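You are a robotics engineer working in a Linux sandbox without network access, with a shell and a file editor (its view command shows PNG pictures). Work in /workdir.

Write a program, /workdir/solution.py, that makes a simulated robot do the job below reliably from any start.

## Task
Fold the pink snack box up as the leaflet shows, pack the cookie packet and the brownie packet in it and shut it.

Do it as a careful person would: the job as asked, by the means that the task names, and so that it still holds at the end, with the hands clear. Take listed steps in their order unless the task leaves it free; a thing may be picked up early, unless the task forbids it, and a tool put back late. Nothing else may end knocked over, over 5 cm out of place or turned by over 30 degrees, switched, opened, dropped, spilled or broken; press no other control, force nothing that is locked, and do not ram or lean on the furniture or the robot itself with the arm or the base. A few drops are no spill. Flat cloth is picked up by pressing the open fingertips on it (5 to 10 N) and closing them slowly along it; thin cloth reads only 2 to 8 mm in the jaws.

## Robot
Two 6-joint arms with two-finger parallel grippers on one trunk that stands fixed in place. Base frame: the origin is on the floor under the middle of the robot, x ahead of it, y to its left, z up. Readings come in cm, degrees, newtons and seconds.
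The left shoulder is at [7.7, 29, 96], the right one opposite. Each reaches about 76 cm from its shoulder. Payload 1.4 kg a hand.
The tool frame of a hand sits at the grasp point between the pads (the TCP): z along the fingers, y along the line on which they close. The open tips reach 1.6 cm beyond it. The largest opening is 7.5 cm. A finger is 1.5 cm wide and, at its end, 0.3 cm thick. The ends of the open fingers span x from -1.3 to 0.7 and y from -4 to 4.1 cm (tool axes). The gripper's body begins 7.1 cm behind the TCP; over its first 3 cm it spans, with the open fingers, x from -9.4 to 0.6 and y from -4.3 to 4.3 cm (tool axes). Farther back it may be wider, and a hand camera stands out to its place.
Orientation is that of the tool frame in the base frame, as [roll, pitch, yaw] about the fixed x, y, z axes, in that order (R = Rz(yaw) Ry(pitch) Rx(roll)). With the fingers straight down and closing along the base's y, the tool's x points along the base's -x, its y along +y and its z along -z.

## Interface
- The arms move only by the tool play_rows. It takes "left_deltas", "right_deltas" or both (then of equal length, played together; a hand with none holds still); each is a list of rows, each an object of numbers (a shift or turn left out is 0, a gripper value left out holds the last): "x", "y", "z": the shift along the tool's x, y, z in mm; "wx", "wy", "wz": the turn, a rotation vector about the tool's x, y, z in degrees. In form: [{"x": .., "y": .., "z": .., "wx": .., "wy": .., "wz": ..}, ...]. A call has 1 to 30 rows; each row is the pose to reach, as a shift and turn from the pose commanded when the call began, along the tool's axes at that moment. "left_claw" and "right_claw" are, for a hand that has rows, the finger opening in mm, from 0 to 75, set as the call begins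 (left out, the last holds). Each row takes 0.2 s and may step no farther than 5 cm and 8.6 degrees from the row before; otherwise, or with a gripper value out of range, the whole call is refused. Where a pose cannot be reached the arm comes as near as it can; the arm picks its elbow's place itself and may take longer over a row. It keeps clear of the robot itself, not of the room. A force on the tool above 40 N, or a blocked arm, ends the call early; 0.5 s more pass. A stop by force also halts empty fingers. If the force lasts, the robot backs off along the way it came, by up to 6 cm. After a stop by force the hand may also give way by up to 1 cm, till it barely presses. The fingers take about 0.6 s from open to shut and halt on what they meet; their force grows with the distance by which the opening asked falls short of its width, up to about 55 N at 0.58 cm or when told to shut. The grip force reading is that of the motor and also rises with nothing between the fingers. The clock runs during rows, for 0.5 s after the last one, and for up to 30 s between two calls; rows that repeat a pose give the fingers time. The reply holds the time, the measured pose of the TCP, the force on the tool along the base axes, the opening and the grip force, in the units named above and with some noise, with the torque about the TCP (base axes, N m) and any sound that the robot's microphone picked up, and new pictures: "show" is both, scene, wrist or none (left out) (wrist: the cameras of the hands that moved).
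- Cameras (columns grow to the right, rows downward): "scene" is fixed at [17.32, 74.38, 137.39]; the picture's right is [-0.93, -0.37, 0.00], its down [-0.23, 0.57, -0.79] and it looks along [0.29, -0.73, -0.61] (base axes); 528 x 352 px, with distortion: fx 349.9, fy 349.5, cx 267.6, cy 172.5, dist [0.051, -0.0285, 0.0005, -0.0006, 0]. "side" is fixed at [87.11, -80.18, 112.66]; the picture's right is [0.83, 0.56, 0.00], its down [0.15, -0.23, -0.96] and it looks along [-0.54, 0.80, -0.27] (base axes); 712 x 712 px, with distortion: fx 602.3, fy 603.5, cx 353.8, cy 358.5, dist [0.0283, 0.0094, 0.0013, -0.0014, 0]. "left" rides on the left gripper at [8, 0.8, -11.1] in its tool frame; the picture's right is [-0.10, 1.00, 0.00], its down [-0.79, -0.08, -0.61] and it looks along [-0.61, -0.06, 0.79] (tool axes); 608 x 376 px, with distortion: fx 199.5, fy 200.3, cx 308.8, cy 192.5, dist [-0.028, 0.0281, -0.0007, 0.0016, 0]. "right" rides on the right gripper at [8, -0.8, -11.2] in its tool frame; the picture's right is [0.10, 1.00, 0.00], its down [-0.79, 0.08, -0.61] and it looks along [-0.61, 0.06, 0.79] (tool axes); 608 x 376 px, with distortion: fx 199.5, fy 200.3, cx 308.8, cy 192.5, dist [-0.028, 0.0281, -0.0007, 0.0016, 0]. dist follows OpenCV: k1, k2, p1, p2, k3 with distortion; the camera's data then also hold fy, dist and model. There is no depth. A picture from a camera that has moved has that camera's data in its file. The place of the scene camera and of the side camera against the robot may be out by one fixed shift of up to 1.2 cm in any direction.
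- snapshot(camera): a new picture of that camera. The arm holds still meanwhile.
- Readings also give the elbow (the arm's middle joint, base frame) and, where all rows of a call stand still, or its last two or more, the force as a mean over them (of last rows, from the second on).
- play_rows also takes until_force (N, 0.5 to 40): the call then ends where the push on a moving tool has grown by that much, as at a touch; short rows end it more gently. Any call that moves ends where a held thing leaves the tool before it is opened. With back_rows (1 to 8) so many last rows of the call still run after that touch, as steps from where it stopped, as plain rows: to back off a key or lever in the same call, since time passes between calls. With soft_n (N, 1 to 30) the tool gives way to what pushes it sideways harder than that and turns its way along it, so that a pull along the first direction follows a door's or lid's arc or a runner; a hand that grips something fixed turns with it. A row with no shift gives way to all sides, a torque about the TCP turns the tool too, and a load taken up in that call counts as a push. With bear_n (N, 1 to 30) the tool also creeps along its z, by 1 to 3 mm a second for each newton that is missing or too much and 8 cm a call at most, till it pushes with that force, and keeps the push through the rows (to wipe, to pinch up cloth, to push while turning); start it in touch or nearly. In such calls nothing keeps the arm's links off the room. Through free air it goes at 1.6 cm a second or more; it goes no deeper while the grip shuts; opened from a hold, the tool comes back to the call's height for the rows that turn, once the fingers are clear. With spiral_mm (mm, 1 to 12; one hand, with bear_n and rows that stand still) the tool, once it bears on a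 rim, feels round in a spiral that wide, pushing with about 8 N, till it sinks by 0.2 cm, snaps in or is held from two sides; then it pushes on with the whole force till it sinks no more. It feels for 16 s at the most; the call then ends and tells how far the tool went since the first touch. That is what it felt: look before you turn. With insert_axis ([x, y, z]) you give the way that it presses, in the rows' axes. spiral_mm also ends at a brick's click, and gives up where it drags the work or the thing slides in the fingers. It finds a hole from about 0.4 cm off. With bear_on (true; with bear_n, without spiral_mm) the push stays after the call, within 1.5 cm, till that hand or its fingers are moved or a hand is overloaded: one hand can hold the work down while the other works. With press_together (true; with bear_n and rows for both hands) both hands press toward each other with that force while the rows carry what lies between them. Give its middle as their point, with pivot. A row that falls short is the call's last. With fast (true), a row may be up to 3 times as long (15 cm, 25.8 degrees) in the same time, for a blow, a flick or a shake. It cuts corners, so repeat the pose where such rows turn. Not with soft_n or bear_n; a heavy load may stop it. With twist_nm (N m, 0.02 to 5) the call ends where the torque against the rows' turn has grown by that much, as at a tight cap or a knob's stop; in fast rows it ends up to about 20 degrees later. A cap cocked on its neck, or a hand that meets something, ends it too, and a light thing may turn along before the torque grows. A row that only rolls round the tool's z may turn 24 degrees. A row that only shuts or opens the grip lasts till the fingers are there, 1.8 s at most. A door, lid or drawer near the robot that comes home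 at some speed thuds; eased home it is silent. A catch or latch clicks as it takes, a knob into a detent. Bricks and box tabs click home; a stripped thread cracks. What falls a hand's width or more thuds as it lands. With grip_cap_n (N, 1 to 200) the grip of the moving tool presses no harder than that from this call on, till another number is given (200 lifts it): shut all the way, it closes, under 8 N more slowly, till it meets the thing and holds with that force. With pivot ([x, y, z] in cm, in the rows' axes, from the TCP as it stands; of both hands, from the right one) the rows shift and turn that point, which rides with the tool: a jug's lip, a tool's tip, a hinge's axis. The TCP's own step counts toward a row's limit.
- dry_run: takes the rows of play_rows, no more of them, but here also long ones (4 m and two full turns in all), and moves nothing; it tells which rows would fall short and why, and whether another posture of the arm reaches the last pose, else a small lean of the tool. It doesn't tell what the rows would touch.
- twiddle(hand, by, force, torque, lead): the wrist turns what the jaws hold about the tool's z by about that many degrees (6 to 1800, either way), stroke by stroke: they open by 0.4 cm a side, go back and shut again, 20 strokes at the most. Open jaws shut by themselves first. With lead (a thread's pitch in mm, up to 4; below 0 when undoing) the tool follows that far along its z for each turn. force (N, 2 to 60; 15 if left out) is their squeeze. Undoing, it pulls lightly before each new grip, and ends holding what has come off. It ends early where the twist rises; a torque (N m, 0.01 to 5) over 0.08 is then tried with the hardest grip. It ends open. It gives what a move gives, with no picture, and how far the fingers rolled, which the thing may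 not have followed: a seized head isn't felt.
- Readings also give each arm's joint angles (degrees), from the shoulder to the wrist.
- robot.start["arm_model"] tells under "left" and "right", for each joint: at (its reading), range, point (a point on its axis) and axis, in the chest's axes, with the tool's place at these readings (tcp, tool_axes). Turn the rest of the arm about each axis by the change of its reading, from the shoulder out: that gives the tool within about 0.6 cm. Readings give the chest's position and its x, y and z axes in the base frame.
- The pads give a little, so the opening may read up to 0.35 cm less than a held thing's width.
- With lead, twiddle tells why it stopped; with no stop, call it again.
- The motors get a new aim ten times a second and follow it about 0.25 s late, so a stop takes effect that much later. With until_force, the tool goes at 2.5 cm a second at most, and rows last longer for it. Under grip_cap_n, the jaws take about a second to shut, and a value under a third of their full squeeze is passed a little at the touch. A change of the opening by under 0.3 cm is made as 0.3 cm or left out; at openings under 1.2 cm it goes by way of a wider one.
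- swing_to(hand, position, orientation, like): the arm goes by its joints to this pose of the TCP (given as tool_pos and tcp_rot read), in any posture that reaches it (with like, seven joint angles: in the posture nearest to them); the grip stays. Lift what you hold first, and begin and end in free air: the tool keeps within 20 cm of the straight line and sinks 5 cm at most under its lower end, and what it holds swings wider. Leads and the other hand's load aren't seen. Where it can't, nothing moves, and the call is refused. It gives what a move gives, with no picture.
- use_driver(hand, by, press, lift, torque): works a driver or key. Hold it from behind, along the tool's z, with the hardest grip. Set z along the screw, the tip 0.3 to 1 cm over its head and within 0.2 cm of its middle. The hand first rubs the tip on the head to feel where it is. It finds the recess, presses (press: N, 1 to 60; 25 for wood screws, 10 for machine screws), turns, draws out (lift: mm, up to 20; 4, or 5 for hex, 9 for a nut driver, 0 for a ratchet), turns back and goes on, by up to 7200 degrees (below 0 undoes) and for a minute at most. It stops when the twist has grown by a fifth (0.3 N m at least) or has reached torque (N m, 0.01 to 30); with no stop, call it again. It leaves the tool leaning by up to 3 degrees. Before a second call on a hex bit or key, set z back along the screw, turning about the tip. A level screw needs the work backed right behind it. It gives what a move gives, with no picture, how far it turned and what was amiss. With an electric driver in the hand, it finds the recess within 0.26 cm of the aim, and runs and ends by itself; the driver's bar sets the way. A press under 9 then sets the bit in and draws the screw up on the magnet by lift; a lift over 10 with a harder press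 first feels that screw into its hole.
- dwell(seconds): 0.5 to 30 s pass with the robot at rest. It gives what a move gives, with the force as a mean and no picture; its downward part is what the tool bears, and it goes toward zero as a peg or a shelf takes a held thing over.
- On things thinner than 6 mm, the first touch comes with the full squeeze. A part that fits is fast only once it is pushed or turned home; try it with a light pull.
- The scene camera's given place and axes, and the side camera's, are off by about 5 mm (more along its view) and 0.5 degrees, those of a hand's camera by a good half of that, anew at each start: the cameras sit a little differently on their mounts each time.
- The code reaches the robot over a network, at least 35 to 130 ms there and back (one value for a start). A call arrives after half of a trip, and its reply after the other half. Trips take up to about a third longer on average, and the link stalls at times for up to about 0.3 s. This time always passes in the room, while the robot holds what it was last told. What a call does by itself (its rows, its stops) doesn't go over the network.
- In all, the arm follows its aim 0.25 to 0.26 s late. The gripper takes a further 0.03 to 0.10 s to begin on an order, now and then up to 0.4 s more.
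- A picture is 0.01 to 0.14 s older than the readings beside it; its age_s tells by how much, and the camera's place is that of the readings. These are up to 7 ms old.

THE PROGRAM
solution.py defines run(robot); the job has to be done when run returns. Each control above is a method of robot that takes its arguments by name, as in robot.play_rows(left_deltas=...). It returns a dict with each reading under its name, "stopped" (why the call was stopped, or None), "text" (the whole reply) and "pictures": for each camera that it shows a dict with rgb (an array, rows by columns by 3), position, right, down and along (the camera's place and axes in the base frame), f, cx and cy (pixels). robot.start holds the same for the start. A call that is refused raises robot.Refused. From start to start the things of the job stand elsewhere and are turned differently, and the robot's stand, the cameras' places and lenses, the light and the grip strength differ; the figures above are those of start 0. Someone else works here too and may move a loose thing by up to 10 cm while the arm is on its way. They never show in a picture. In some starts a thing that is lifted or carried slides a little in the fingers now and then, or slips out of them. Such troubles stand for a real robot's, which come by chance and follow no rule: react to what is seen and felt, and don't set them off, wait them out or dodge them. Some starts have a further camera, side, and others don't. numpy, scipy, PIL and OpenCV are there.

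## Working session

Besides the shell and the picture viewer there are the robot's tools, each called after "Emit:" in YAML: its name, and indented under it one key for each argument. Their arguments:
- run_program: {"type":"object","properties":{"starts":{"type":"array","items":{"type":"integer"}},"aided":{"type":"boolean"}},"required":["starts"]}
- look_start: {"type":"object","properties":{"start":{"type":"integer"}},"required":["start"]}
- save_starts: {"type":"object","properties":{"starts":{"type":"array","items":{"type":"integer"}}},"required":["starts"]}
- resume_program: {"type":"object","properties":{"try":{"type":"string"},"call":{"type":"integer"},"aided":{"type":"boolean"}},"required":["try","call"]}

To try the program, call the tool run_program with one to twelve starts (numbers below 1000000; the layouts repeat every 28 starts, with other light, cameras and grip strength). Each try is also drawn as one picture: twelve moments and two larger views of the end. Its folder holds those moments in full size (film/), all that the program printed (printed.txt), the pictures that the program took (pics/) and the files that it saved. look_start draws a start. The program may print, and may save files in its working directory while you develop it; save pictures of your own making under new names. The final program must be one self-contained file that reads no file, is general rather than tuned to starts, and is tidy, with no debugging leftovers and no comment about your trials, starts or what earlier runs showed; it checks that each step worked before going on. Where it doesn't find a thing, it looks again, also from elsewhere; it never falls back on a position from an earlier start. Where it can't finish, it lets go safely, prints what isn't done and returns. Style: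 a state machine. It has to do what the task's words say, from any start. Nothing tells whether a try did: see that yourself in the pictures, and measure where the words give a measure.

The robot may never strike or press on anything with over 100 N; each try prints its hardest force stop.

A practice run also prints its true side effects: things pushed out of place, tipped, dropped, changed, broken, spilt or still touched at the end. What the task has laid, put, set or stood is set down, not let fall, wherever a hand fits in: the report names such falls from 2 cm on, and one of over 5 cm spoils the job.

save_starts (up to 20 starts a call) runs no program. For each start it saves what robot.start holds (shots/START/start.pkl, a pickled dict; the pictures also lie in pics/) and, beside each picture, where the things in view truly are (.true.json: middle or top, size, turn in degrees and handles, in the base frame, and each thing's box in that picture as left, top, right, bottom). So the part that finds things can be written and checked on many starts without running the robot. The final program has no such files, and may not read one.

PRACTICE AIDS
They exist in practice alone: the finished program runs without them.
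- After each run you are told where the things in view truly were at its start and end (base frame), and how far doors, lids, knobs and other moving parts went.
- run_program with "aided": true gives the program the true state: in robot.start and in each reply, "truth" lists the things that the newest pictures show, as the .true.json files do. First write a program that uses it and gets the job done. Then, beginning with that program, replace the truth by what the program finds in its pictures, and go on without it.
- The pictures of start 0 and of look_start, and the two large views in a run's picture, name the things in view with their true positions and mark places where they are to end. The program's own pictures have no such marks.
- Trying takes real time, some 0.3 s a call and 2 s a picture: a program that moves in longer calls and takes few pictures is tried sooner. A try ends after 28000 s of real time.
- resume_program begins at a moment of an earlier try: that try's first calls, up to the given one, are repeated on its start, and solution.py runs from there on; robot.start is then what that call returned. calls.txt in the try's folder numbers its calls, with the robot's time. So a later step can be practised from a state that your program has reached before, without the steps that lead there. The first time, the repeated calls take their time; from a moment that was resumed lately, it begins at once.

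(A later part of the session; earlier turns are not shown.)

```bash
cd /workdir && cat src/see.py
```

```text
# ---------------------------------------------------------------- seeing
class View:
    """One picture with its lens, and the images that edges are sought in."""

    def __init__(self, name, picture):
        self.name, self.rgb = name, np.ascontiguousarray(picture['rgb'][..., :3])
        self.f = np.array([picture['f'], picture.get('fy', picture['f'])])
        self.c = np.array([picture['cx'], picture['cy']])
        self.dist = np.array(picture.get('dist', np.zeros(5)), float)
        axes = np.column_stack([picture['right'], picture['down'], picture['along']])
        self.given = pose(Rotation.from_matrix(axes).as_matrix(), picture['position'])
        self.size = np.array(self.rgb.shape[1::-1])
        im = cv2.GaussianBlur(self.rgb.astype(np.float32), (0, 0), 0.7)
        self.red = im[..., 0] - im[..., 1]
        self.light = np.log(im[..., 0] + im[..., 1] + im[..., 2] + 15)
        self.colours = colour_masks(im, name in BASE)
        self.pink = self.colours['box']
        self.nudge = np.zeros(6)
        self.joints = None
        self.balls = np.zeros((0, 4))

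    def project(self, T, X):
        P = (X - T[:3, 3]) @ T[:3, :3]
        z = np.maximum(P[..., 2], 0.2)
        x, y = P[..., 0] / z, P[..., 1] / z
        k1, k2, p1, p2, k3 = self.dist
        r = np.minimum(x * x + y * y, 4.0)
        s = 1 + r * (k1 + r * (k2 + r * k3))
        u = np.stack([x * s + 2 * p1 * x * y + p2 * (r + 2 * x * x), y * s + p1 * (r + 2 * y * y) + 2 * p2 * x * y], -1)
        return np.where(P[..., 2:] > 0.2, u * self.f + self.c, -1e4)

    def slopes(self, T, X):
        """How the pixels move with the points: n x 2 x 3."""
        u = self.project(T, X)
        return np.stack([(self.project(T, X + 0.01 * e) - u) * 100 for e in np.eye(3)], -1)

    def rays(self, T, pixels):
        K = np.array([[self.f[0], 0, self.c[0]], [0, self.f[1], self.c[1]], [0, 0, 1]])
        x = cv2.undistortPoints(np.asarray(pixels, float).reshape(-1, 1, 2), K, self.dist).reshape(-1, 2)
        return np.c_[x, np.ones(len(x))] @ T[:3, :3].T

    def within(self, u, margin=3):
        return ((u > margin) & (u < self.size - 1 - margin)).all(-1)

    def fingertip(self, near):
        """The pixel of a dark fingertip that stands out clearly against the card near this one, or None."""
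        corner = np.round(near).astype(int) - (14, 14)
        patch = self.rgb[corner[1]:corner[1] + 30, corner[0]:corner[0] + 29, 0].astype(np.float32)
        dark, bright = np.percentile(patch, (3, 80))
        mask = cv2.resize(patch, None, fx=4, fy=4, interpolation=cv2.INTER_CUBIC) < (dark + bright) / 2
        labels = cv2.connectedComponents(mask.astype(np.uint8))[1]
        label = np.bincount(labels[-12, 36:80], minlength=2)[1:].argmax() + 1
        ys, xs = np.nonzero(labels == label)
        if bright < 2 * dark or len(ys) < 300 or not 12 < ys.min() < 90:
            return None
        top, wedge = ys < ys.min() + 8, ys < ys.min() + 20
        tip = corner + (np.array([xs[top].mean(), ys.min()]) + 0.5) / 4 - 0.5
        around = sample(self.pink, (tip + np.array([(-5, 0), (-3, -3), (0, -4), (3, -3), (5, 0)]))[None])
        return tip if np.ptp(xs[top]) < 28 and np.ptp(xs[wedge]) < 44 and around.min() > 0.5 else None


def hidden(balls, eye, X):
    """Which points lie behind these balls."""
    d, c = X - eye, balls[:, :3] - eye
    length = np.linalg.norm(d, axis=1, keepdims=True)
    along = (d / length) @ c.T
    across = (c * c).sum(1) - along ** 2
    reach = balls[:, 3] * 1.15 + 0.25
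    return ((along > 3.0) & (along < length + 0.5 * reach) & (across < reach ** 2)).any(1)


def sample(image, u):
    u = np.clip(u, -5, 5000).astype(np.float32)
    return cv2.remap(image, u[..., 0], u[..., 1], cv2.INTER_LINEAR, borderMode=cv2.BORDER_REPLICATE)


def colour_masks(im, near):
    """Where the card and the two wrappers show; from afar their print and their surroundings blur into them."""
    r, g, b = im[..., 0] + 1, im[..., 1] + 1, im[..., 2] + 1
    dim, red = (40, 0.43) if near else (70, 0.58)
    masks = {'box': (r > dim) & (g < 0.88 * r) & (g > 0.42 * r) & (b > 0.85 * g) & (b < 1.03 * r),
             'cookie': (r > 1.4 * dim) & (g > 0.66 * r) & (g < 1.1 * r) & (b < 0.62 * g),
             'brownie': (r > dim) & (g < red * r) & (b < 0.92 * red * r) & (b > 0.68 * g - 4) & (b < 1.1 * g + 4)}
    return {name: mask.astype(np.float32) for name, mask in masks.items()}


def match(evidence, outlines, cell, turns):
    """The share of a shape that the evidence fills at its best place, that place and the shape's turn there."""
    half, best = math.ceil(np.linalg.norm(np.vstack(outlines), axis=1).max() / cell) + 5, (-1.0, None, None)
    for turn in turns:
        shape = np.zeros((2 * half + 1,) * 2, np.uint8)
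        for outline in outlines:
            cv2.fillPoly(shape, [np.round((outline @ rot(UP, -turn)[:2, :2] / cell + half) * 8).astype(np.int32)], 1, shift=3)
        around = cv2.dilate(shape, np.ones((9, 9), np.uint8)) - shape
        score = sum(cv2.filter2D(image, -1, kernel.astype(np.float32) / shape.sum(), borderType=cv2.BORDER_CONSTANT)
                    for image, kernel in ((evidence, shape), (-np.maximum(evidence, 0), around)))
        _, share, _, place = cv2.minMaxLoc(cv2.GaussianBlur(score, (0, 0), 1.2))
        if share > best[0]:
            best = share, (np.array(place) - len(evidence) // 2) * cell, turn
    return best


def shifted(T, x):
    return T @ pose(from_turn(x[:3]), x[3:6])


# Points on the panels' rims as a view shows them. gap: the table lies behind; band: width of the cut edge in pixels.
Rim = collections.namedtuple('Rim', 'point panel pixel normal gap band weight')


class World:
    """What is known of the box and of the cameras' and joints' errors, as one Gaussian estimate."""
    OFFSET = {'left': slice(0, 6), 'right': slice(6, 12)}
    MOUNT = {'left': slice(12, 18), 'right': slice(18, 24), 'scene': slice(24, 30), 'side': slice(30, 36)}
    TABLE, PLACE, TIP, FOLD = 36, slice(37, 40), slice(40, 43), slice(43, 43 + len(HINGES))
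    SIZE = 43 + len(HINGES)
    NUDGE = np.array([0.3, 0.3, 0.3, 0.15, 0.15, 0.15])

    def __init__(self, start):
        self.x = np.zeros(self.SIZE)
        self.x[self.TABLE] = 76.0
        spread = ([1.5, 1.5, 2, 3, 3, 3] * 2 + [0.4, 0.4, 0.4, 0.25, 0.25, 0.25] * 2 + [0.5, 0.5, 0.5, 0.8, 0.8, 1.0] * 2
                  + [0.5, 50, 50, 90, 0.01, 0.01, 0.01] + [0.01] * len(HINGES))
        self.P = np.diag(np.square(spread))
        self.lens = {s: inv(read_pose(start, s)) @ View(s, start['pictures'][s]).given for s in BASE}

    def box(self, x=None):
        x = self.x if x is None else x
        (px, py, yaw), (a, b, lift) = x[self.PLACE], x[self.TIP]
        return pose(rot(UP, yaw) @ from_turn([a, b, 0]), [px, py, x[self.TABLE] + lift])

    def frames(self, x=None):
        x = self.x if x is None else x
        return panel_frames(self.box(x), x[self.FOLD])

    def index(self, name):
        return self.FOLD.start + HINGES.index(name)

    def angle(self, name):
        return float(self.x[self.index(name)])

    def doubt(self, name):
        return math.sqrt(self.P[self.index(name), self.index(name)])

    def forget(self, i, value, spread):
        self.x[i] = value
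        self.P[i, :] = self.P[:, i] = 0
        self.P[i, i] = spread ** 2

    def expect(self, spread=10.0, **angles):
        for name, value in angles.items():
            self.forget(self.index(name), value, spread)

    def suppose(self, x, toward=None):
        """Take this state of the box, which may also lie some way toward another."""
        self.x[self.PLACE.start:] = x[self.PLACE.start:]
        if toward is not None:
            self.P = self.P + np.outer(toward - x, toward - x)

    def level(self):
        """The box stands flat on the table."""
        for i in range(self.TIP.start, self.TIP.stop):
            self.forget(i, 0, 0.01)

    def loosen(self, shift=0.5, turn=2.0, tip=0.0):
        i = np.arange(self.PLACE.start, self.TIP.stop)
        self.P[i, i] += np.square([shift, shift, turn, tip, tip, tip / 6])

    def camera(self, view, x=None, nudge=None):
        x = self.x if x is None else x
        T = view.given
        if view.name in BASE:
            T = forward(view.name, view.joints + x[self.OFFSET[view.name]])[0] @ self.lens[view.name]
        return shifted(shifted(T, x[self.MOUNT[view.name]]), view.nudge if nudge is None else nudge)

    def rim(self, view, T, frames, angles):
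        """The rim points that this view should show."""
        eye, F = T[:3, 3], frames[RIM_PANEL]
        X = np.einsum('nij,nj->ni', F[:, :3, :3], RIM_POINT) + F[:, :3, 3]
        N, Z = np.einsum('nij,nj->ni', F[:, :3, :3], RIM_NORMAL), F[:, :3, 2]
        along, depth = np.cross(Z, N), np.linalg.norm(X - eye, axis=1, keepdims=True)
        sight = (X - eye) / depth
        facing = (Z * sight).sum(1)
        out = np.cross(along, sight) * np.sign(facing)[:, None]
        spread = np.linalg.norm(out, axis=1, keepdims=True)
        out /= np.maximum(spread, 1e-6)
        crease = RIM_JOINED >= 0
        behind = (np.einsum('nij,nj->ni', frames[RIM_JOINED][:, :3, :3], RIM_NORMAL) * out).sum(1) < 0
        outline = np.where(crease, behind & (np.abs(angles[RIM_JOINED - 1]) > 25), True)
        to_face = np.where(crease[:, None], out, -Z * np.sign(facing)[:, None]) * CARD / 2
        pixel = depth / view.f[0] * np.maximum(sight @ T[:3, 2], 0.3)[:, None] ** 1.5
        band = np.maximum(-2 * (to_face * out).sum(1), 0) / pixel[:, 0]
        keep = view.within(view.project(T, X)) & (spread[:, 0] > 0.3) & outline & ((np.abs(facing) > 0.08) | (band > 1.2))
        i = np.nonzero(keep)[0]
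        i = i[~hidden(view.balls, eye, X[i])]
        face, step = X[i] + to_face[i], out[i] * pixel[i]
        near = 1 - 0.45 / np.maximum(np.abs(facing[i]), 0.3) / depth[i, 0]
        free = first_hit(frames, eye, face - 0.5 * step)[1] > near
        backed = first_hit(frames, eye, face - 2.5 * step)[0] >= 0
        beyond, far = first_hit(frames, eye, face + (2.5 + band[i, None]) * step)
        gap = (beyond < 0) | (RIM_SLOT[i] & (beyond == 0))
        free &= backed & (gap | ((far - 1) * depth[i, 0] > 0.7))
        i, gap = i[free], gap[free]
        band = np.where(gap | (band[i] < 1.2), 0, band[i])
        X = X[i] + to_face[i] * (band == 0)[:, None]
        u = view.project(T, X)
        t = view.project(T, X + 0.05 * along[i]) - u
        length = np.linalg.norm(t, axis=1)
        n = np.c_[t[:, 1], -t[:, 0]] / length[:, None]
        n *= np.sign(((view.project(T, X + 0.05 * out[i]) - u) * n).sum(1))[:, None]
        sure = gap | (band > 0)
        return Rim(X, RIM_PANEL[i], u, n, gap, band, np.minimum(1.0, length * 9 / 5) * np.where(sure, 1.0, 0.4))

    @staticmethod
    def seek(view, rim, reach):
        """Along each normal, the offset of the likeliest edge within its reach, and whether there is one."""
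        most = int(np.ceil(reach.max())) + 3
        s = np.arange(-most, most + 0.1, 0.5)
        n = rim.normal[:, None]
        Q = rim.pixel[:, None] + n * s[None, :, None]
        t, aside = n[..., ::-1] * (-1.3, 1.3), n * (rim.band[:, None, None] / 2 + 1.2)
        smooth = lambda im, Q: (sample(im, Q) + sample(im, Q + t) + sample(im, Q - t)) / 3
        red, light = smooth(view.red, Q), smooth(view.light, Q)
        pink = sample(view.pink, Q) * view.within(Q, 1)
        s, middle = s[5:-5], Q[:, 5:-5]
        level = np.maximum(red[:, :-10], 25)
        cut = (red[:, 3:-7] - red[:, 7:-3]) / level * (red[:, 10:] < 0.6 * level) * view.within(Q[:, 10:], 1)
        shade = np.abs(light[:, 3:-7] - light[:, 7:-3]) * pink[:, 10:]
        strength = np.where(rim.gap[:, None], cut / 0.22, shade / 0.035) * pink[:, :-10]
        sides = np.minimum(smooth(view.red, middle - aside), smooth(view.red, middle + aside))
        strength = np.where(rim.band[:, None] > 0, (sides - red[:, 5:-5]) / np.maximum(sides, 20) / 0.18, strength)
        score = np.minimum(strength, 2.0 + 0.1 * strength) * np.exp(-0.7 * (s / reach[:, None]) ** 2)
        peak = np.zeros_like(strength, bool)
        peak[:, 1:-1] = (strength[:, 1:-1] >= strength[:, :-2]) & (strength[:, 1:-1] > strength[:, 2:])
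        score *= peak & (np.abs(s) <= reach[:, None]) & (strength > 1)
        k = np.clip(score.argmax(1), 1, len(s) - 2)
        i = np.arange(len(k))
        a, b, c = strength[i, k - 1], strength[i, k], strength[i, k + 1]
        return s[k] + 0.5 * np.clip(0.5 * (a - c) / np.minimum(a - 2 * b + c, -1e-6), -0.5, 0.5), score[i, k] > 0

    def jacobian(self, view, x, nudge, X, panel, frames):
        """How points on the panels move, as the camera sees it, with the estimate and the view's own nudge."""
        J = np.zeros((len(X), 3, self.SIZE + 6))
        T, B = self.camera(view, x, nudge), frames[0]
        own = list(range(self.SIZE)[self.MOUNT[view.name]]) + list(range(self.SIZE, self.SIZE + 6))
        if view.name in BASE:
            own += list(range(self.SIZE)[self.OFFSET[view.name]])
        for j in own:
            y = np.r_[x, nudge]
            y[j] += 0.01
            J[:, :, j] = (apply(T @ inv(self.camera(view, y[:-6], y[-6:])), X) - X) * 100
        for j in range(self.TABLE, self.FOLD.start):
            y = x.copy()
            y[j] += 0.01
            J[:, :, j] = (apply(self.box(y) @ inv(B), X) - X) * 100
        for k in range(1, len(NAMES)):
            moved = CARRIES[k, panel]
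            axis, pivot = frames[k][:3, :3] @ AXIS[k], apply(frames[k], PIVOT[k])
            J[moved, :, self.FOLD.start + k - 1] = np.cross(axis, X[moved] - pivot) * math.pi / 180
        return J

    def fit(self, views, rounds=9, guess=None):
        """Bring the estimate to the edges in these views. Gives it, its covariance and how well it agrees."""
        m = self.SIZE
        mean = np.r_[self.x, np.zeros(6 * len(views))]
        P = np.zeros((len(mean),) * 2)
        P[:m, :m] = self.P
        P[m:, m:] = np.diag(np.concatenate([(self.NUDGE * (1 if v.name in BASE else 0.05)) ** 2 for v in views]))
        prior, y, C = np.linalg.inv(P), mean.copy(), P
        if guess is not None:
            y[:m] = guess
        for turn in range(rounds):
            H, g = prior.copy(), prior @ (mean - y)
            frames = self.frames(y[:m])
            seen, agreed = np.zeros(len(NAMES)), np.zeros(len(NAMES))
            for k, view in enumerate(views):
                cols = np.r_[:m, m + 6 * k:m + 6 * k + 6]
                T = self.camera(view, y[:m], y[cols[-6:]])
                rim = self.rim(view, T, frames, y[self.FOLD])
                if len(rim.point) < 3:
                    continue
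                J = self.jacobian(view, y[:m], y[cols[-6:]], rim.point, rim.panel, frames)
                J = np.einsum('ni,nij,njk->nk', rim.normal, view.slopes(T, rim.point), J)
                spread = np.sqrt(np.maximum(((J @ P[np.ix_(cols, cols)]) * J).sum(1), 0))
                reach = np.clip(2.5 * np.minimum(spread, 14) * 0.62 ** turn, 2.5, 35)
                d, found = self.seek(view, rim, reach)
                w = found * rim.weight / np.maximum(1.0, reach / 3) ** 2 / (1 + (d / np.maximum(0.9, reach / 2.5)) ** 2)
                H[np.ix_(cols, cols)] += J.T @ (J * w[:, None])
                g[cols] += J.T @ (w * d)
                np.add.at(seen, rim.panel, rim.weight)
                np.add.at(agreed, rim.panel, rim.weight * found * (np.abs(d) < 1.6))
            C = np.linalg.inv(H)
            y = y + C @ g
        return {'x': y[:m], 'P': (C[:m, :m] + C[:m, :m].T) / 2, 'nudges': y[m:].reshape(-1, 6), 'seen': seen,
                'agreed': agreed, 'share': agreed.sum() / max(seen.sum(), 1.0)}

    def agreement(self, views, nudges, x):
        """How many more of the rim points show where this estimate has them than don't."""
        frames, score = self.frames(x), 0.0
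        for view, nudge in zip(views, nudges):
            rim = self.rim(view, self.camera(view, x, nudge), frames, x[self.FOLD])
            if len(rim.point):
                d, found = self.seek(view, rim, np.full(len(rim.point), 4.0))
                score += (rim.weight * (1.5 * found * np.exp(-(d / 3) ** 2) - 0.5)).sum()
        return score

    def search(self, views):
        """A fit, for which each fold that is in doubt is also tried at angles far from the expected one."""
        fit = self.fit(views)
        for name in [n for n in HINGES if self.doubt(n) > 3.5]:
            i, x, scores = self.index(name), fit['x'].copy(), {}
            for x[i] in np.arange(max(self.x[i] - 6 * self.doubt(name), -4), self.x[i] + 6 * self.doubt(name), 3.0):
                scores[x[i]] = self.agreement(views, fit['nudges'], x)
            best = max(scores, key=scores.get)
            if abs(best - fit['x'][i]) > 3 and scores[best] > self.agreement(views, fit['nudges'], fit['x']) + 2:
                self.forget(i, best, 3.5)
                fit = self.fit(views)
        fit['score'] = self.agreement(views, fit['nudges'], fit['x'])
        return fit

    def recognise(self, views, otherwise):
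        """The best fit that starts from the estimate or one of these other states; if it is poor, from farther off."""
        x, P = self.x, self.P

        def attempt(state, loose=False, lost=False):
            self.x, self.P = x.copy(), P.copy()
            self.suppose(state)
            if lost:
                self.x = self.hunt(views)
            if loose:
                self.loosen(1.5, 5)
                self.expect(8.0, **{n: self.angle(n) for n in HINGES if self.doubt(n) > 0.3})
            return self.search(views)
        score = operator.itemgetter('score')
        fit = max((attempt(state) for state in (x, *otherwise)), key=score)
        for enough, states, lost in ((0.7, [fit['x']], False), (0.62, (x, *otherwise), True)):
            if fit['share'] < enough:
                again = max((attempt(state, True, lost) for state in states), key=score)
                fit = again if again['score'] > fit['score'] + 8 else fit
        self.x, self.P = x, P
        return fit

    def accept(self, fit, views):
        self.x, self.P = fit['x'], fit['P']
        for view, nudge in zip(views, fit['nudges']):
            view.nudge = nudge

    def locate(self, views, name, plane, reach, cell, turns):
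        """The pose on this plane at which the flat blank or a packet shows best, and the share of it that shows."""
        xs = cell * np.arange(-round(reach / cell), round(reach / cell) + 1)
        X = apply(plane, np.stack(np.broadcast_arrays(xs, xs[:, None], 0.0), -1))
        votes, voters, points = np.zeros(X.shape[:2], np.float32), 0, X.reshape(-1, 3)
        for view in views:
            T = self.camera(view)
            u = view.project(T, X)
            shown = (sample(view.colours[name], u) > 0.5) & view.within(u, 1)
            shown = cv2.morphologyEx(shown.astype(np.uint8), cv2.MORPH_CLOSE, np.ones((round(0.6 / cell) * 2 + 1,) * 2)) > 0
            covered = hidden(view.balls, T[:3, 3], points)
            if name != 'box':
                covered |= first_hit(self.frames(), T[:3, 3], points)[1] < 0.99
            seen = view.within(u, 1) & ~covered.reshape(shown.shape)
            votes += np.where(shown, 1, -0.5 * seen)
            voters = voters + (shown | seen)
        share, place, turn = match((votes / np.maximum(voters, 1)).astype(np.float32),
                                   OUTLINE if name == 'box' else [SNACK_OUTLINE], cell, turns)
        return plane @ pose(rot(UP, turn), (*place, 0)), share

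    def hunt(self, views, reach=12, turn=44):
        """The estimate with the box shifted and turned so that it covers the most pink in these views."""
        F = (inv(pose(rot(UP, self.x[self.PLACE][2]), (*self.x[self.PLACE][:2], 0))) @ self.frames())[FACE_PANEL]
        X = np.einsum('nij,nj->ni', F[:, :3, :3], FACE_POINT) + F[:, :3, 3]
        evidence, x = [], self.x.copy()
        for view in views:
            T = self.camera(view)
            pixels = np.stack(np.meshgrid(*(np.arange(4, n, 8) for n in view.size)), -1)
            covered = hidden(view.balls, T[:3, 3], T[:3, 3] + 70 * view.rays(T, pixels)).reshape(pixels.shape[:2])
            covered = cv2.resize(covered.astype(np.float32), tuple(view.size.tolist()))
            evidence.append((view, T, cv2.GaussianBlur(view.pink - (1 - view.pink) * (1 - covered), (0, 0), 2)))
        for shift, twist in ((reach, turn), (reach / 5, turn / 4)):
            places = x[self.PLACE] + grid(*[np.linspace(-shift, shift, 13)] * 2, np.linspace(-twist, twist, 9))
            P = (X @ (1, 1j, 0)) * np.exp(1j * np.radians(places[:, 2:])) + (places[:, :2] @ (1, 1j))[:, None]
            P, score = np.stack(np.broadcast_arrays(P.real, P.imag, X[:, 2]), -1), 0
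            for view, T, image in evidence:
                u = view.project(T, P)
                score = score + (sample(image, u) * view.within(u, 1)).mean(1)
            x[self.PLACE] = places[(score - 0.02 * np.abs((places - x[self.PLACE]) / (reach, reach, turn)).sum(1)).argmax()]
        return x

    def fit_tips(self, view, opening):
        """Correct a hand camera's mount by where its own fingertips show against the card."""
        side, count = view.name, 0
        cols = np.arange(self.SIZE)[self.MOUNT[side]]
        for sign in ((-1, 1) if opening > 1 else (0,)):
            X = np.array([[0.72, sign * (opening / 2 + 0.14), 1.6]])
            at = lambda m: view.project(shifted(self.lens[side], m), X)[0]
            u = at(self.x[cols])
            found = view.fingertip(u)
            if found is None:
                continue
            J = np.zeros((2, self.SIZE))
            J[:, cols] = np.array([(at(self.x[cols] + 0.01 * e) - u) * 100 for e in np.eye(6)]).T
            weight = np.linalg.inv(J @ self.P @ J.T + np.eye(2) * 0.5 ** 2)
            if (found - u) @ weight @ (found - u) > 12:
                continue
            K = self.P @ J.T @ weight
            self.x = self.x + K @ (found - u)
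            self.P = self.P - K @ J @ self.P
            count += 1
        return count
```

```bash
cd /workdir && cat src/arm.py
```

```text
# ---------------------------------------------------------------- moving
STIFFNESS = np.array([80.0, 80.0, 80.0, 10.0, 10.0, 10.0]) * math.pi / 180    # N m per degree
FRICTION = np.array([0.3, 0.95, 0.85, 0.8, 0.72, 0.75])                       # degrees of lag
SWEEP = np.array([1.0, 1.0, 0.8, 0.5, 0.4, 0.25])                             # how far each joint carries the hand
TIP = np.array([0.0, 0.0, 1.6])
OTHER = {'left': 'right', 'right': 'left'}
NO_BALLS = np.zeros((0, 4))
SHELF_X, SHELF_Z = 16.7, 86.2
ROOM = np.r_[np.clip(0.16 * (1.2 - hand_balls(0.0)[:, 2]), 0, 1.8), [2.0] * 15]


def shelf_gaps(balls):
    """The gaps between an arm's balls and the beam that the arms stand on."""
    P = balls[:, :3]
    gaps = np.hypot(np.maximum(P[:, 0] - SHELF_X, 0), np.maximum(np.abs(P[:, 2] - SHELF_Z) - 5.3, 0)) - balls[:, 3]
    gaps[-5:] = np.inf
    return gaps


def berth(balls):
    """The robot keeps its other arm this much farther from a hand's camera than from the rest."""
    return 1.3 * (balls[:, 3] == CAMERA_RADIUS)


class Step:
    """A pose to pass through, with the force that the fingertips are to exert there."""

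    def __init__(self, T, force=(0, 0, 0), at=TIP):
        self.T, self.force, self.at = T, np.array(force, float), np.array(at, float)

    def moved(self, shift):
        return Step(pose(None, shift) @ self.T, self.force, self.at)

    def back(self, distance):
        return Step(self.T @ pose(None, (0, 0, -distance)), at=self.at)

    def pushing(self, force):
        return Step(self.T, force, self.at)

    def toward(self, other, s):
        at = other.at
        A, B = self.T @ pose(None, at), other.T @ pose(None, at)
        return Step(blend(A, B, s) @ pose(None, -at), self.force + s * (other.force - self.force), at)


def as_step(step):
    return step if isinstance(step, Step) else Step(step)


class Arm:
    """Turns true poses and forces into commands for a soft arm with joint friction."""

    def __init__(self, side, world, start):
        self.side, self.world = side, world
        self.command = read_pose(start, side)
        self.joints = solve_arm(side, self.command)[0]
        self.opening = start[side + '_gripper_width']
        self.way, self.learnt = np.zeros(6), np.zeros((2, 6))
        self.nudge, self.nudged_at = np.zeros(6), self.joints
        self.wanted = self.joints
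        self.goal = Step(self.pose())
        self.load = NO_BALLS
        self.in_step = False

    def ordered(self, step):
        """The joint angles that would be ordered for this step, and the reach that it leaves to spare."""
        q, spare, _ = solve_arm(self.side, step.T)
        q = q - self.world.x[World.OFFSET[self.side]]
        return q + self.give(q, step) if step.force.any() else q, spare

    def strain(self, step):
        """0 for a step well within the arm's limits, over 3 for one beyond them."""
        q, spare = self.ordered(as_step(step))
        room = min((q - LIMITS[:, 0]).min(), (LIMITS[:, 1] - q).min(), (q[2] - 28) * 0.7, spare * 12)
        return (max(11 - room, 0) / 5) ** 2

    def faded(self, joints):
        """The part of the last picture's correction that still holds at these joint angles."""
        return self.nudge * math.exp(-np.sum(((joints - self.nudged_at) / 40.0) ** 2))

    def local(self, joints):
        M = shifted(self.world.lens[self.side], self.world.x[World.MOUNT[self.side]])
        return shifted(M, self.faded(joints)) @ inv(M)

    def pose(self):
        return forward(self.side, self.joints + self.world.x[World.OFFSET[self.side]])[0] @ self.local(self.joints)

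    def balls(self):
        return np.vstack([arm_balls(self.side, self.pose(), self.opening), carried(self.pose(), self.load)])

    def joints_for(self, T):
        offset = self.world.x[World.OFFSET[self.side]]
        q = solve_arm(self.side, T)[0] - offset
        return solve_arm(self.side, T @ inv(self.local(q)))[0] - offset

    def give(self, q, step):
        T, J = forward(self.side, q)
        return J.T @ np.r_[step.force, np.cross(T[:3, :3] @ step.at / 100, step.force)] / STIFFNESS

    def lag(self, q):
        """How far each joint stays behind its command, by the way that it last went."""
        T = forward(self.side, q)[0]
        load = np.linalg.norm((apply(T, (-TOOL_OFF, 0, -LINK6)) - BASE[self.side])[:2]) - 30
        band = FRICTION + (0, 0.037 * load, 0, 0, 0, 0)
        up, down = band + self.learnt[0], self.learnt[1] - band
        return (up + down) / 2 + self.way * (up - down) / 2 - (0, 0.1 + 0.012 * load, 0, 0, 0, 0)

    def plan(self, steps):
        commands = []
        for step in steps:
            q = self.joints_for(step.T)
            self.way = np.clip(self.way + 10 * (q - self.wanted), -1, 1)
            self.wanted, self.goal = q, step
            aimed = np.clip(q + self.lag(q) + self.give(q, step), LIMITS[:, 0] + 0.5, LIMITS[:, 1] - 0.5)
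            commands.append(forward(self.side, aimed)[0])
        return commands

    def rows(self, commands):
        back, rows = inv(self.command), []
        for T in commands:
            D = back @ T
            rows.append(dict(zip(('x', 'y', 'z', 'wx', 'wy', 'wz'), map(float, np.r_[D[:3, 3] * 10, turn_of(D[:3, :3])]))))
        self.command = commands[-1]
        return rows

    def learn(self):
        """In free air, what is left between the wanted and the reached joint angles is friction."""
        error = self.wanted - self.joints
        self.learnt = np.clip(self.learnt + 0.8 * error * np.array([self.way > 0.8, self.way < -0.8]), -0.8, 0.8)

    def anchor(self):
        """Take the place that the hand has got to as the place that it was sent to."""
        self.goal = Step(self.pose(), self.goal.force, self.goal.at)
        self.wanted = self.joints_for(self.goal.T)

    def force(self):
        """The force that the fingertips exert, from how far the joints stand off their command."""
        T, J = forward(self.side, self.joints)
        off = solve_arm(self.side, self.command)[0] - self.joints - self.lag(self.joints)
        lever = T[:3, :3] @ self.goal.at / 100
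        A = (J[:3] + np.cross(J[3:].T, lever).T).T / STIFFNESS[:, None]
        return np.linalg.lstsq(A, off, rcond=None)[0]


class Rig:
    """The robot's two arms and cameras, and what has been seen with them."""

    def __init__(self, robot):
        self.robot, self.reply = robot, robot.start
        self.world = World(robot.start)
        self.arms = {s: Arm(s, self.world, robot.start) for s in BASE}
        self.things, self.clicks = NO_BALLS, 0

    def take(self, reply):
        self.reply = reply
        self.clicks += reply['text'].count('click')
        for side, arm in self.arms.items():
            arm.joints = solve_arm(side, read_pose(reply, side))[0]
            arm.opening = reply[side + '_gripper_width']
        return reply

    def swing(self, side, T):
        arm = self.arms[side]
        q = arm.joints_for(T)
        C = forward(side, q)[0]
        angles = Rotation.from_matrix(C[:3, :3]).as_euler('xyz', degrees=True)
        self.take(self.robot.swing_to(hand=side, position=C[:3, 3].tolist(), orientation=angles.tolist()))
        arm.command, arm.goal, arm.wanted, arm.in_step = C, Step(T), arm.joints, True
        arm.way = np.clip((q - arm.joints) / FRICTION, -1, 1)

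    def move(self, paths, speed=12.0, turn=30.0, claws=None, rest=1, **options):
        """Lead the hands through these steps together; speed in cm and turn in degrees a second."""
        claws = claws or {}
        paths = {s: [as_step(p) for p in (path if isinstance(path, list) else [path])]
                 for s, path in paths.items()}
        for side in claws:
            paths.setdefault(side, [self.arms[side].goal])
        count = max(len(p) for p in paths.values())
        paths = {s: [self.arms[s].goal] + p + [p[-1]] * (count - len(p)) for s, p in paths.items()}
        shares = [max(max(np.linalg.norm(apply(p[i].T, TIP) - apply(p[i + 1].T, TIP)) / speed,
                          np.linalg.norm(turn_of(p[i].T[:3, :3].T @ p[i + 1].T[:3, :3])) / turn,
                          np.linalg.norm(p[i].force - p[i + 1].force) / 15, 1e-3) for p in paths.values()) / 0.2
                  for i in range(count)]
        ends = np.r_[0, np.cumsum(shares)]
        marks = np.interp(np.linspace(0, ends[-1], math.ceil(ends[-1]) + 1)[1:], ends, np.arange(count + 1))
        parts = [(min(int(m), count - 1), m - min(int(m), count - 1)) for m in marks] + [(count - 1, 1.0)] * rest
        commands = {s: self.arms[s].plan([p[i].toward(p[i + 1], k) for i, k in parts]) for s, p in paths.items()}
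        return self.play(commands, claws, **options)

    def play(self, commands, claws, **options):
        dense = {s: [] for s in commands}
        for i in range(len(next(iter(commands.values())))):
            last = {s: dense[s][-1] if i else self.arms[s].command for s in commands}
            n = max(math.ceil(max(np.linalg.norm(last[s][:3, 3] - c[i][:3, 3]) / 4.8,
                                  np.linalg.norm(turn_of(last[s][:3, :3].T @ c[i][:3, :3])) / 8.3, 0.1))
                    for s, c in commands.items())
            for s, c in commands.items():
                dense[s] += [blend(last[s], c[i], (k + 1) / n) for k in range(n)]
        for k in range(0, len(next(iter(dense.values()))), 30):
            call = {s + '_deltas': self.arms[s].rows(c[k:k + 30]) for s, c in dense.items()}
            call.update({s + '_claw': float(np.clip(w * 10, 0, 75)) for s, w in claws.items()})
            reply = self.take(self.robot.play_rows(**call, **options))
            if reply['stopped'] or 'out of reach' in reply['text']:
                for side in BASE if reply['stopped'] else commands:
                    arm = self.arms[side]
                    arm.command = forward(side, arm.joints + (0 if reply['stopped'] else arm.lag(arm.joints)))[0]
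                    arm.wanted, arm.goal, arm.in_step = arm.joints, Step(arm.pose(), at=arm.goal.at), False
                return False
        return True

    def insist(self, paths, speed=12.0, rest=1, **options):
        """Move, and go on where the move stops only because card has slid between the fingers."""
        goals = {side: arm.goal for side, arm in self.arms.items()}
        goals.update({side: path[-1] if isinstance(path, list) else path for side, path in paths.items()})
        done = self.move(paths, speed, rest=rest, **options)
        for _ in range(3):
            if not done and 'held thing' in (self.reply['stopped'] or ''):
                done = self.move(goals, speed, rest=rest)
        return done

    def miss(self, side):
        arm = self.arms[side]
        return apply(arm.goal.T, arm.goal.at) - apply(arm.pose(), arm.goal.at)

    def settle(self, side, within=0.12, tries=3):
        """In free air: correct the command until the fingertips are where they should be."""
        arm = self.arms[side]
        for _ in range(tries):
            arm.learn()
            if np.linalg.norm(self.miss(side)) < within:
                break
            error = arm.joints_for(arm.goal.T) - arm.joints
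            arm.way = np.where(np.abs(error) > 0.12, np.sign(error), 0.7 * arm.way)
            self.play({side: arm.plan([arm.goal] * 2)}, {})

    def touch(self, side, step, way=-UP):
        """Go to this step and on along the way until the fingertips stop. Gives how far past it they got."""
        arm, reached = self.arms[side], []
        for depth in np.arange(0.45, 2.5, 0.45):
            self.move({side: step.moved(way * depth)}, speed=2.5)
            reached.append((apply(arm.pose(), step.at) - apply(step.T, step.at)) @ way)
            if len(reached) > 1 and reached[-1] - reached[-2] < 0.2:
                break
        arm.goal = step.moved(way * reached[-1])
        arm.wanted = arm.joints_for(arm.goal.T)
        return reached[-1]

    def room(self, balls, frames, other):
        """For each ball, the gap to the card, the table, the packets and the other arm."""
        other = np.vstack([other + np.outer(berth(other), (0, 0, 0, 1)), self.things])
        near = cdist(balls[:, :3], other[:, :3]) - other[:, 3] - 1.0
        near[:, :len(other) - len(self.things)] -= berth(balls)[:, None]
        fixed = np.minimum(balls[:, 2] - self.world.x[World.TABLE], near.min(1)) - balls[:, 3]
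        return np.minimum(fixed, panel_gaps(frames, balls).min(0))

    def gaps(self, side, step, opening, frames, other):
        """For each ball of the arm at this step, the gap to the nearest thing."""
        step = as_step(step)
        balls = arm_balls(side, step.T, opening)
        shelf = shelf_gaps(balls)
        if shelf.min() < 4 + np.linalg.norm(step.force) / 2:
            shelf = shelf_gaps(arm_balls(side, forward(side, self.arms[side].ordered(step)[0])[0], opening))
        return np.minimum(shelf, self.room(balls, frames, other))

    def trouble(self, side, step, opening, frames, other):
        """How near this step comes to a collision or to the arm's limits; 0 where there is room."""
        lack = np.maximum(ROOM - self.gaps(side, step, opening, frames, other), 0)
        return float((lack ** 2).max() + 0.05 * (lack ** 2).sum()) + self.arms[side].strain(step)

    def route(self, side, T, opening):
        """Joint angles on a short way to this pose that keeps clear of everything."""
        arm, frames = self.arms[side], self.world.frames()
        other = self.arms[OTHER[side]].balls()
        a, b = solve_arm(side, arm.goal.T)[0], solve_arm(side, T)[0]

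        def gaps(q):
            T = forward(side, q)[0]
            own = self.gaps(side, T, opening, frames, other)
            return np.r_[own, self.room(carried(T, arm.load), frames, other)] if len(arm.load) else own
        ends = gaps(a), gaps(b)

        def lack(q):
            need = np.minimum(ends[0] + 0.06 * np.abs(q - a).max(), ends[1] + 0.06 * np.abs(q - b).max())
            return (np.minimum(need, 2.2) - 0.2 - gaps(q)).max()

        def dense(path):
            return [p + (q - p) * s for p, q in zip(path, path[1:])
                    for s in np.linspace(0, 1, int(np.abs((q - p) * SWEEP).max() / 2.5) + 2)[1:]]

        random, paths = np.random.default_rng(0), [[a, b]]
        for k in range(500):
            size = random.uniform(0.2, 1.5)
            shift = size * (random.normal(0, 1, 6) * (9, 6, 8, 14, 14, 10) - (0, 12, 0, 0, 0, 0))
            shares = [random.random()] if k % 2 else [0.3 * random.random(), 1 - 0.3 * random.random()]
            vias = [a + s * (b - a) + shift + size * random.normal(0, 4, 6) for s in shares]
            paths.append([a, *np.clip(vias, LIMITS[:, 0] + 3, LIMITS[:, 1] - 3), b])
        paths.sort(key=lambda path: np.linalg.norm(np.diff(path, axis=0) * SWEEP, axis=1).sum())
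        best, least = paths[0], np.inf
        for path in paths:
            points, worst = path[1:-1] + list(random.permutation(dense(path))), 0.0
            for q in points:
                worst = max(worst, lack(q))
                if worst >= least:
                    break
            else:
                best, least = path, worst
                if least <= 0:
                    break
        if least > 0: print('route', side, 'lack', round(least, 2))  #D
        return dense(best)

    def travel(self, side, goal, opening=None):
        """Bring the hand to this step through free air."""
        goal = as_step(goal)
        arm = self.arms[side]
        for _ in range(2):
            if not arm.in_step:
                self.swing(side, arm.goal.T)
            route = self.route(side, goal.T, max(opening or 0, arm.opening))
            path = [Step(forward(side, q)[0], at=goal.at) for q in route[:-1]] + [goal]
            if self.move({side: path}, speed=18, turn=40, claws=None if opening is None else {side: opening}):
                return True
        return False

    def balls(self):
        return np.vstack([arm.balls() for arm in self.arms.values()])

    def view(self, camera):
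        view = View(camera, self.robot.snapshot(camera=camera)['pictures'][camera])
        if camera in BASE:
            arm = self.arms[camera]
            view.joints = arm.joints = solve_arm(camera, view.given @ inv(self.world.lens[camera]))[0]
            view.nudge = arm.faded(arm.joints)
        view.balls = self.balls()
        return view

    def adopt(self, fit, views):
        self.world.accept(fit, views)
        for view in views:
            if view.name in BASE:
                self.arms[view.name].nudge, self.arms[view.name].nudged_at = view.nudge, view.joints

    def look(self, *cameras, otherwise=()):
        """Take pictures and fit the estimate to them, starting from it and from each of these other states."""
        views, world = [self.view(c) for c in cameras], self.world
        for view in views:
            if view.name in BASE:
                world.fit_tips(view, self.arms[view.name].opening)
        fit = world.recognise(views, otherwise)
        if fit['share'] > 0.5:
            self.adopt(fit, views)
        return fit, views
```

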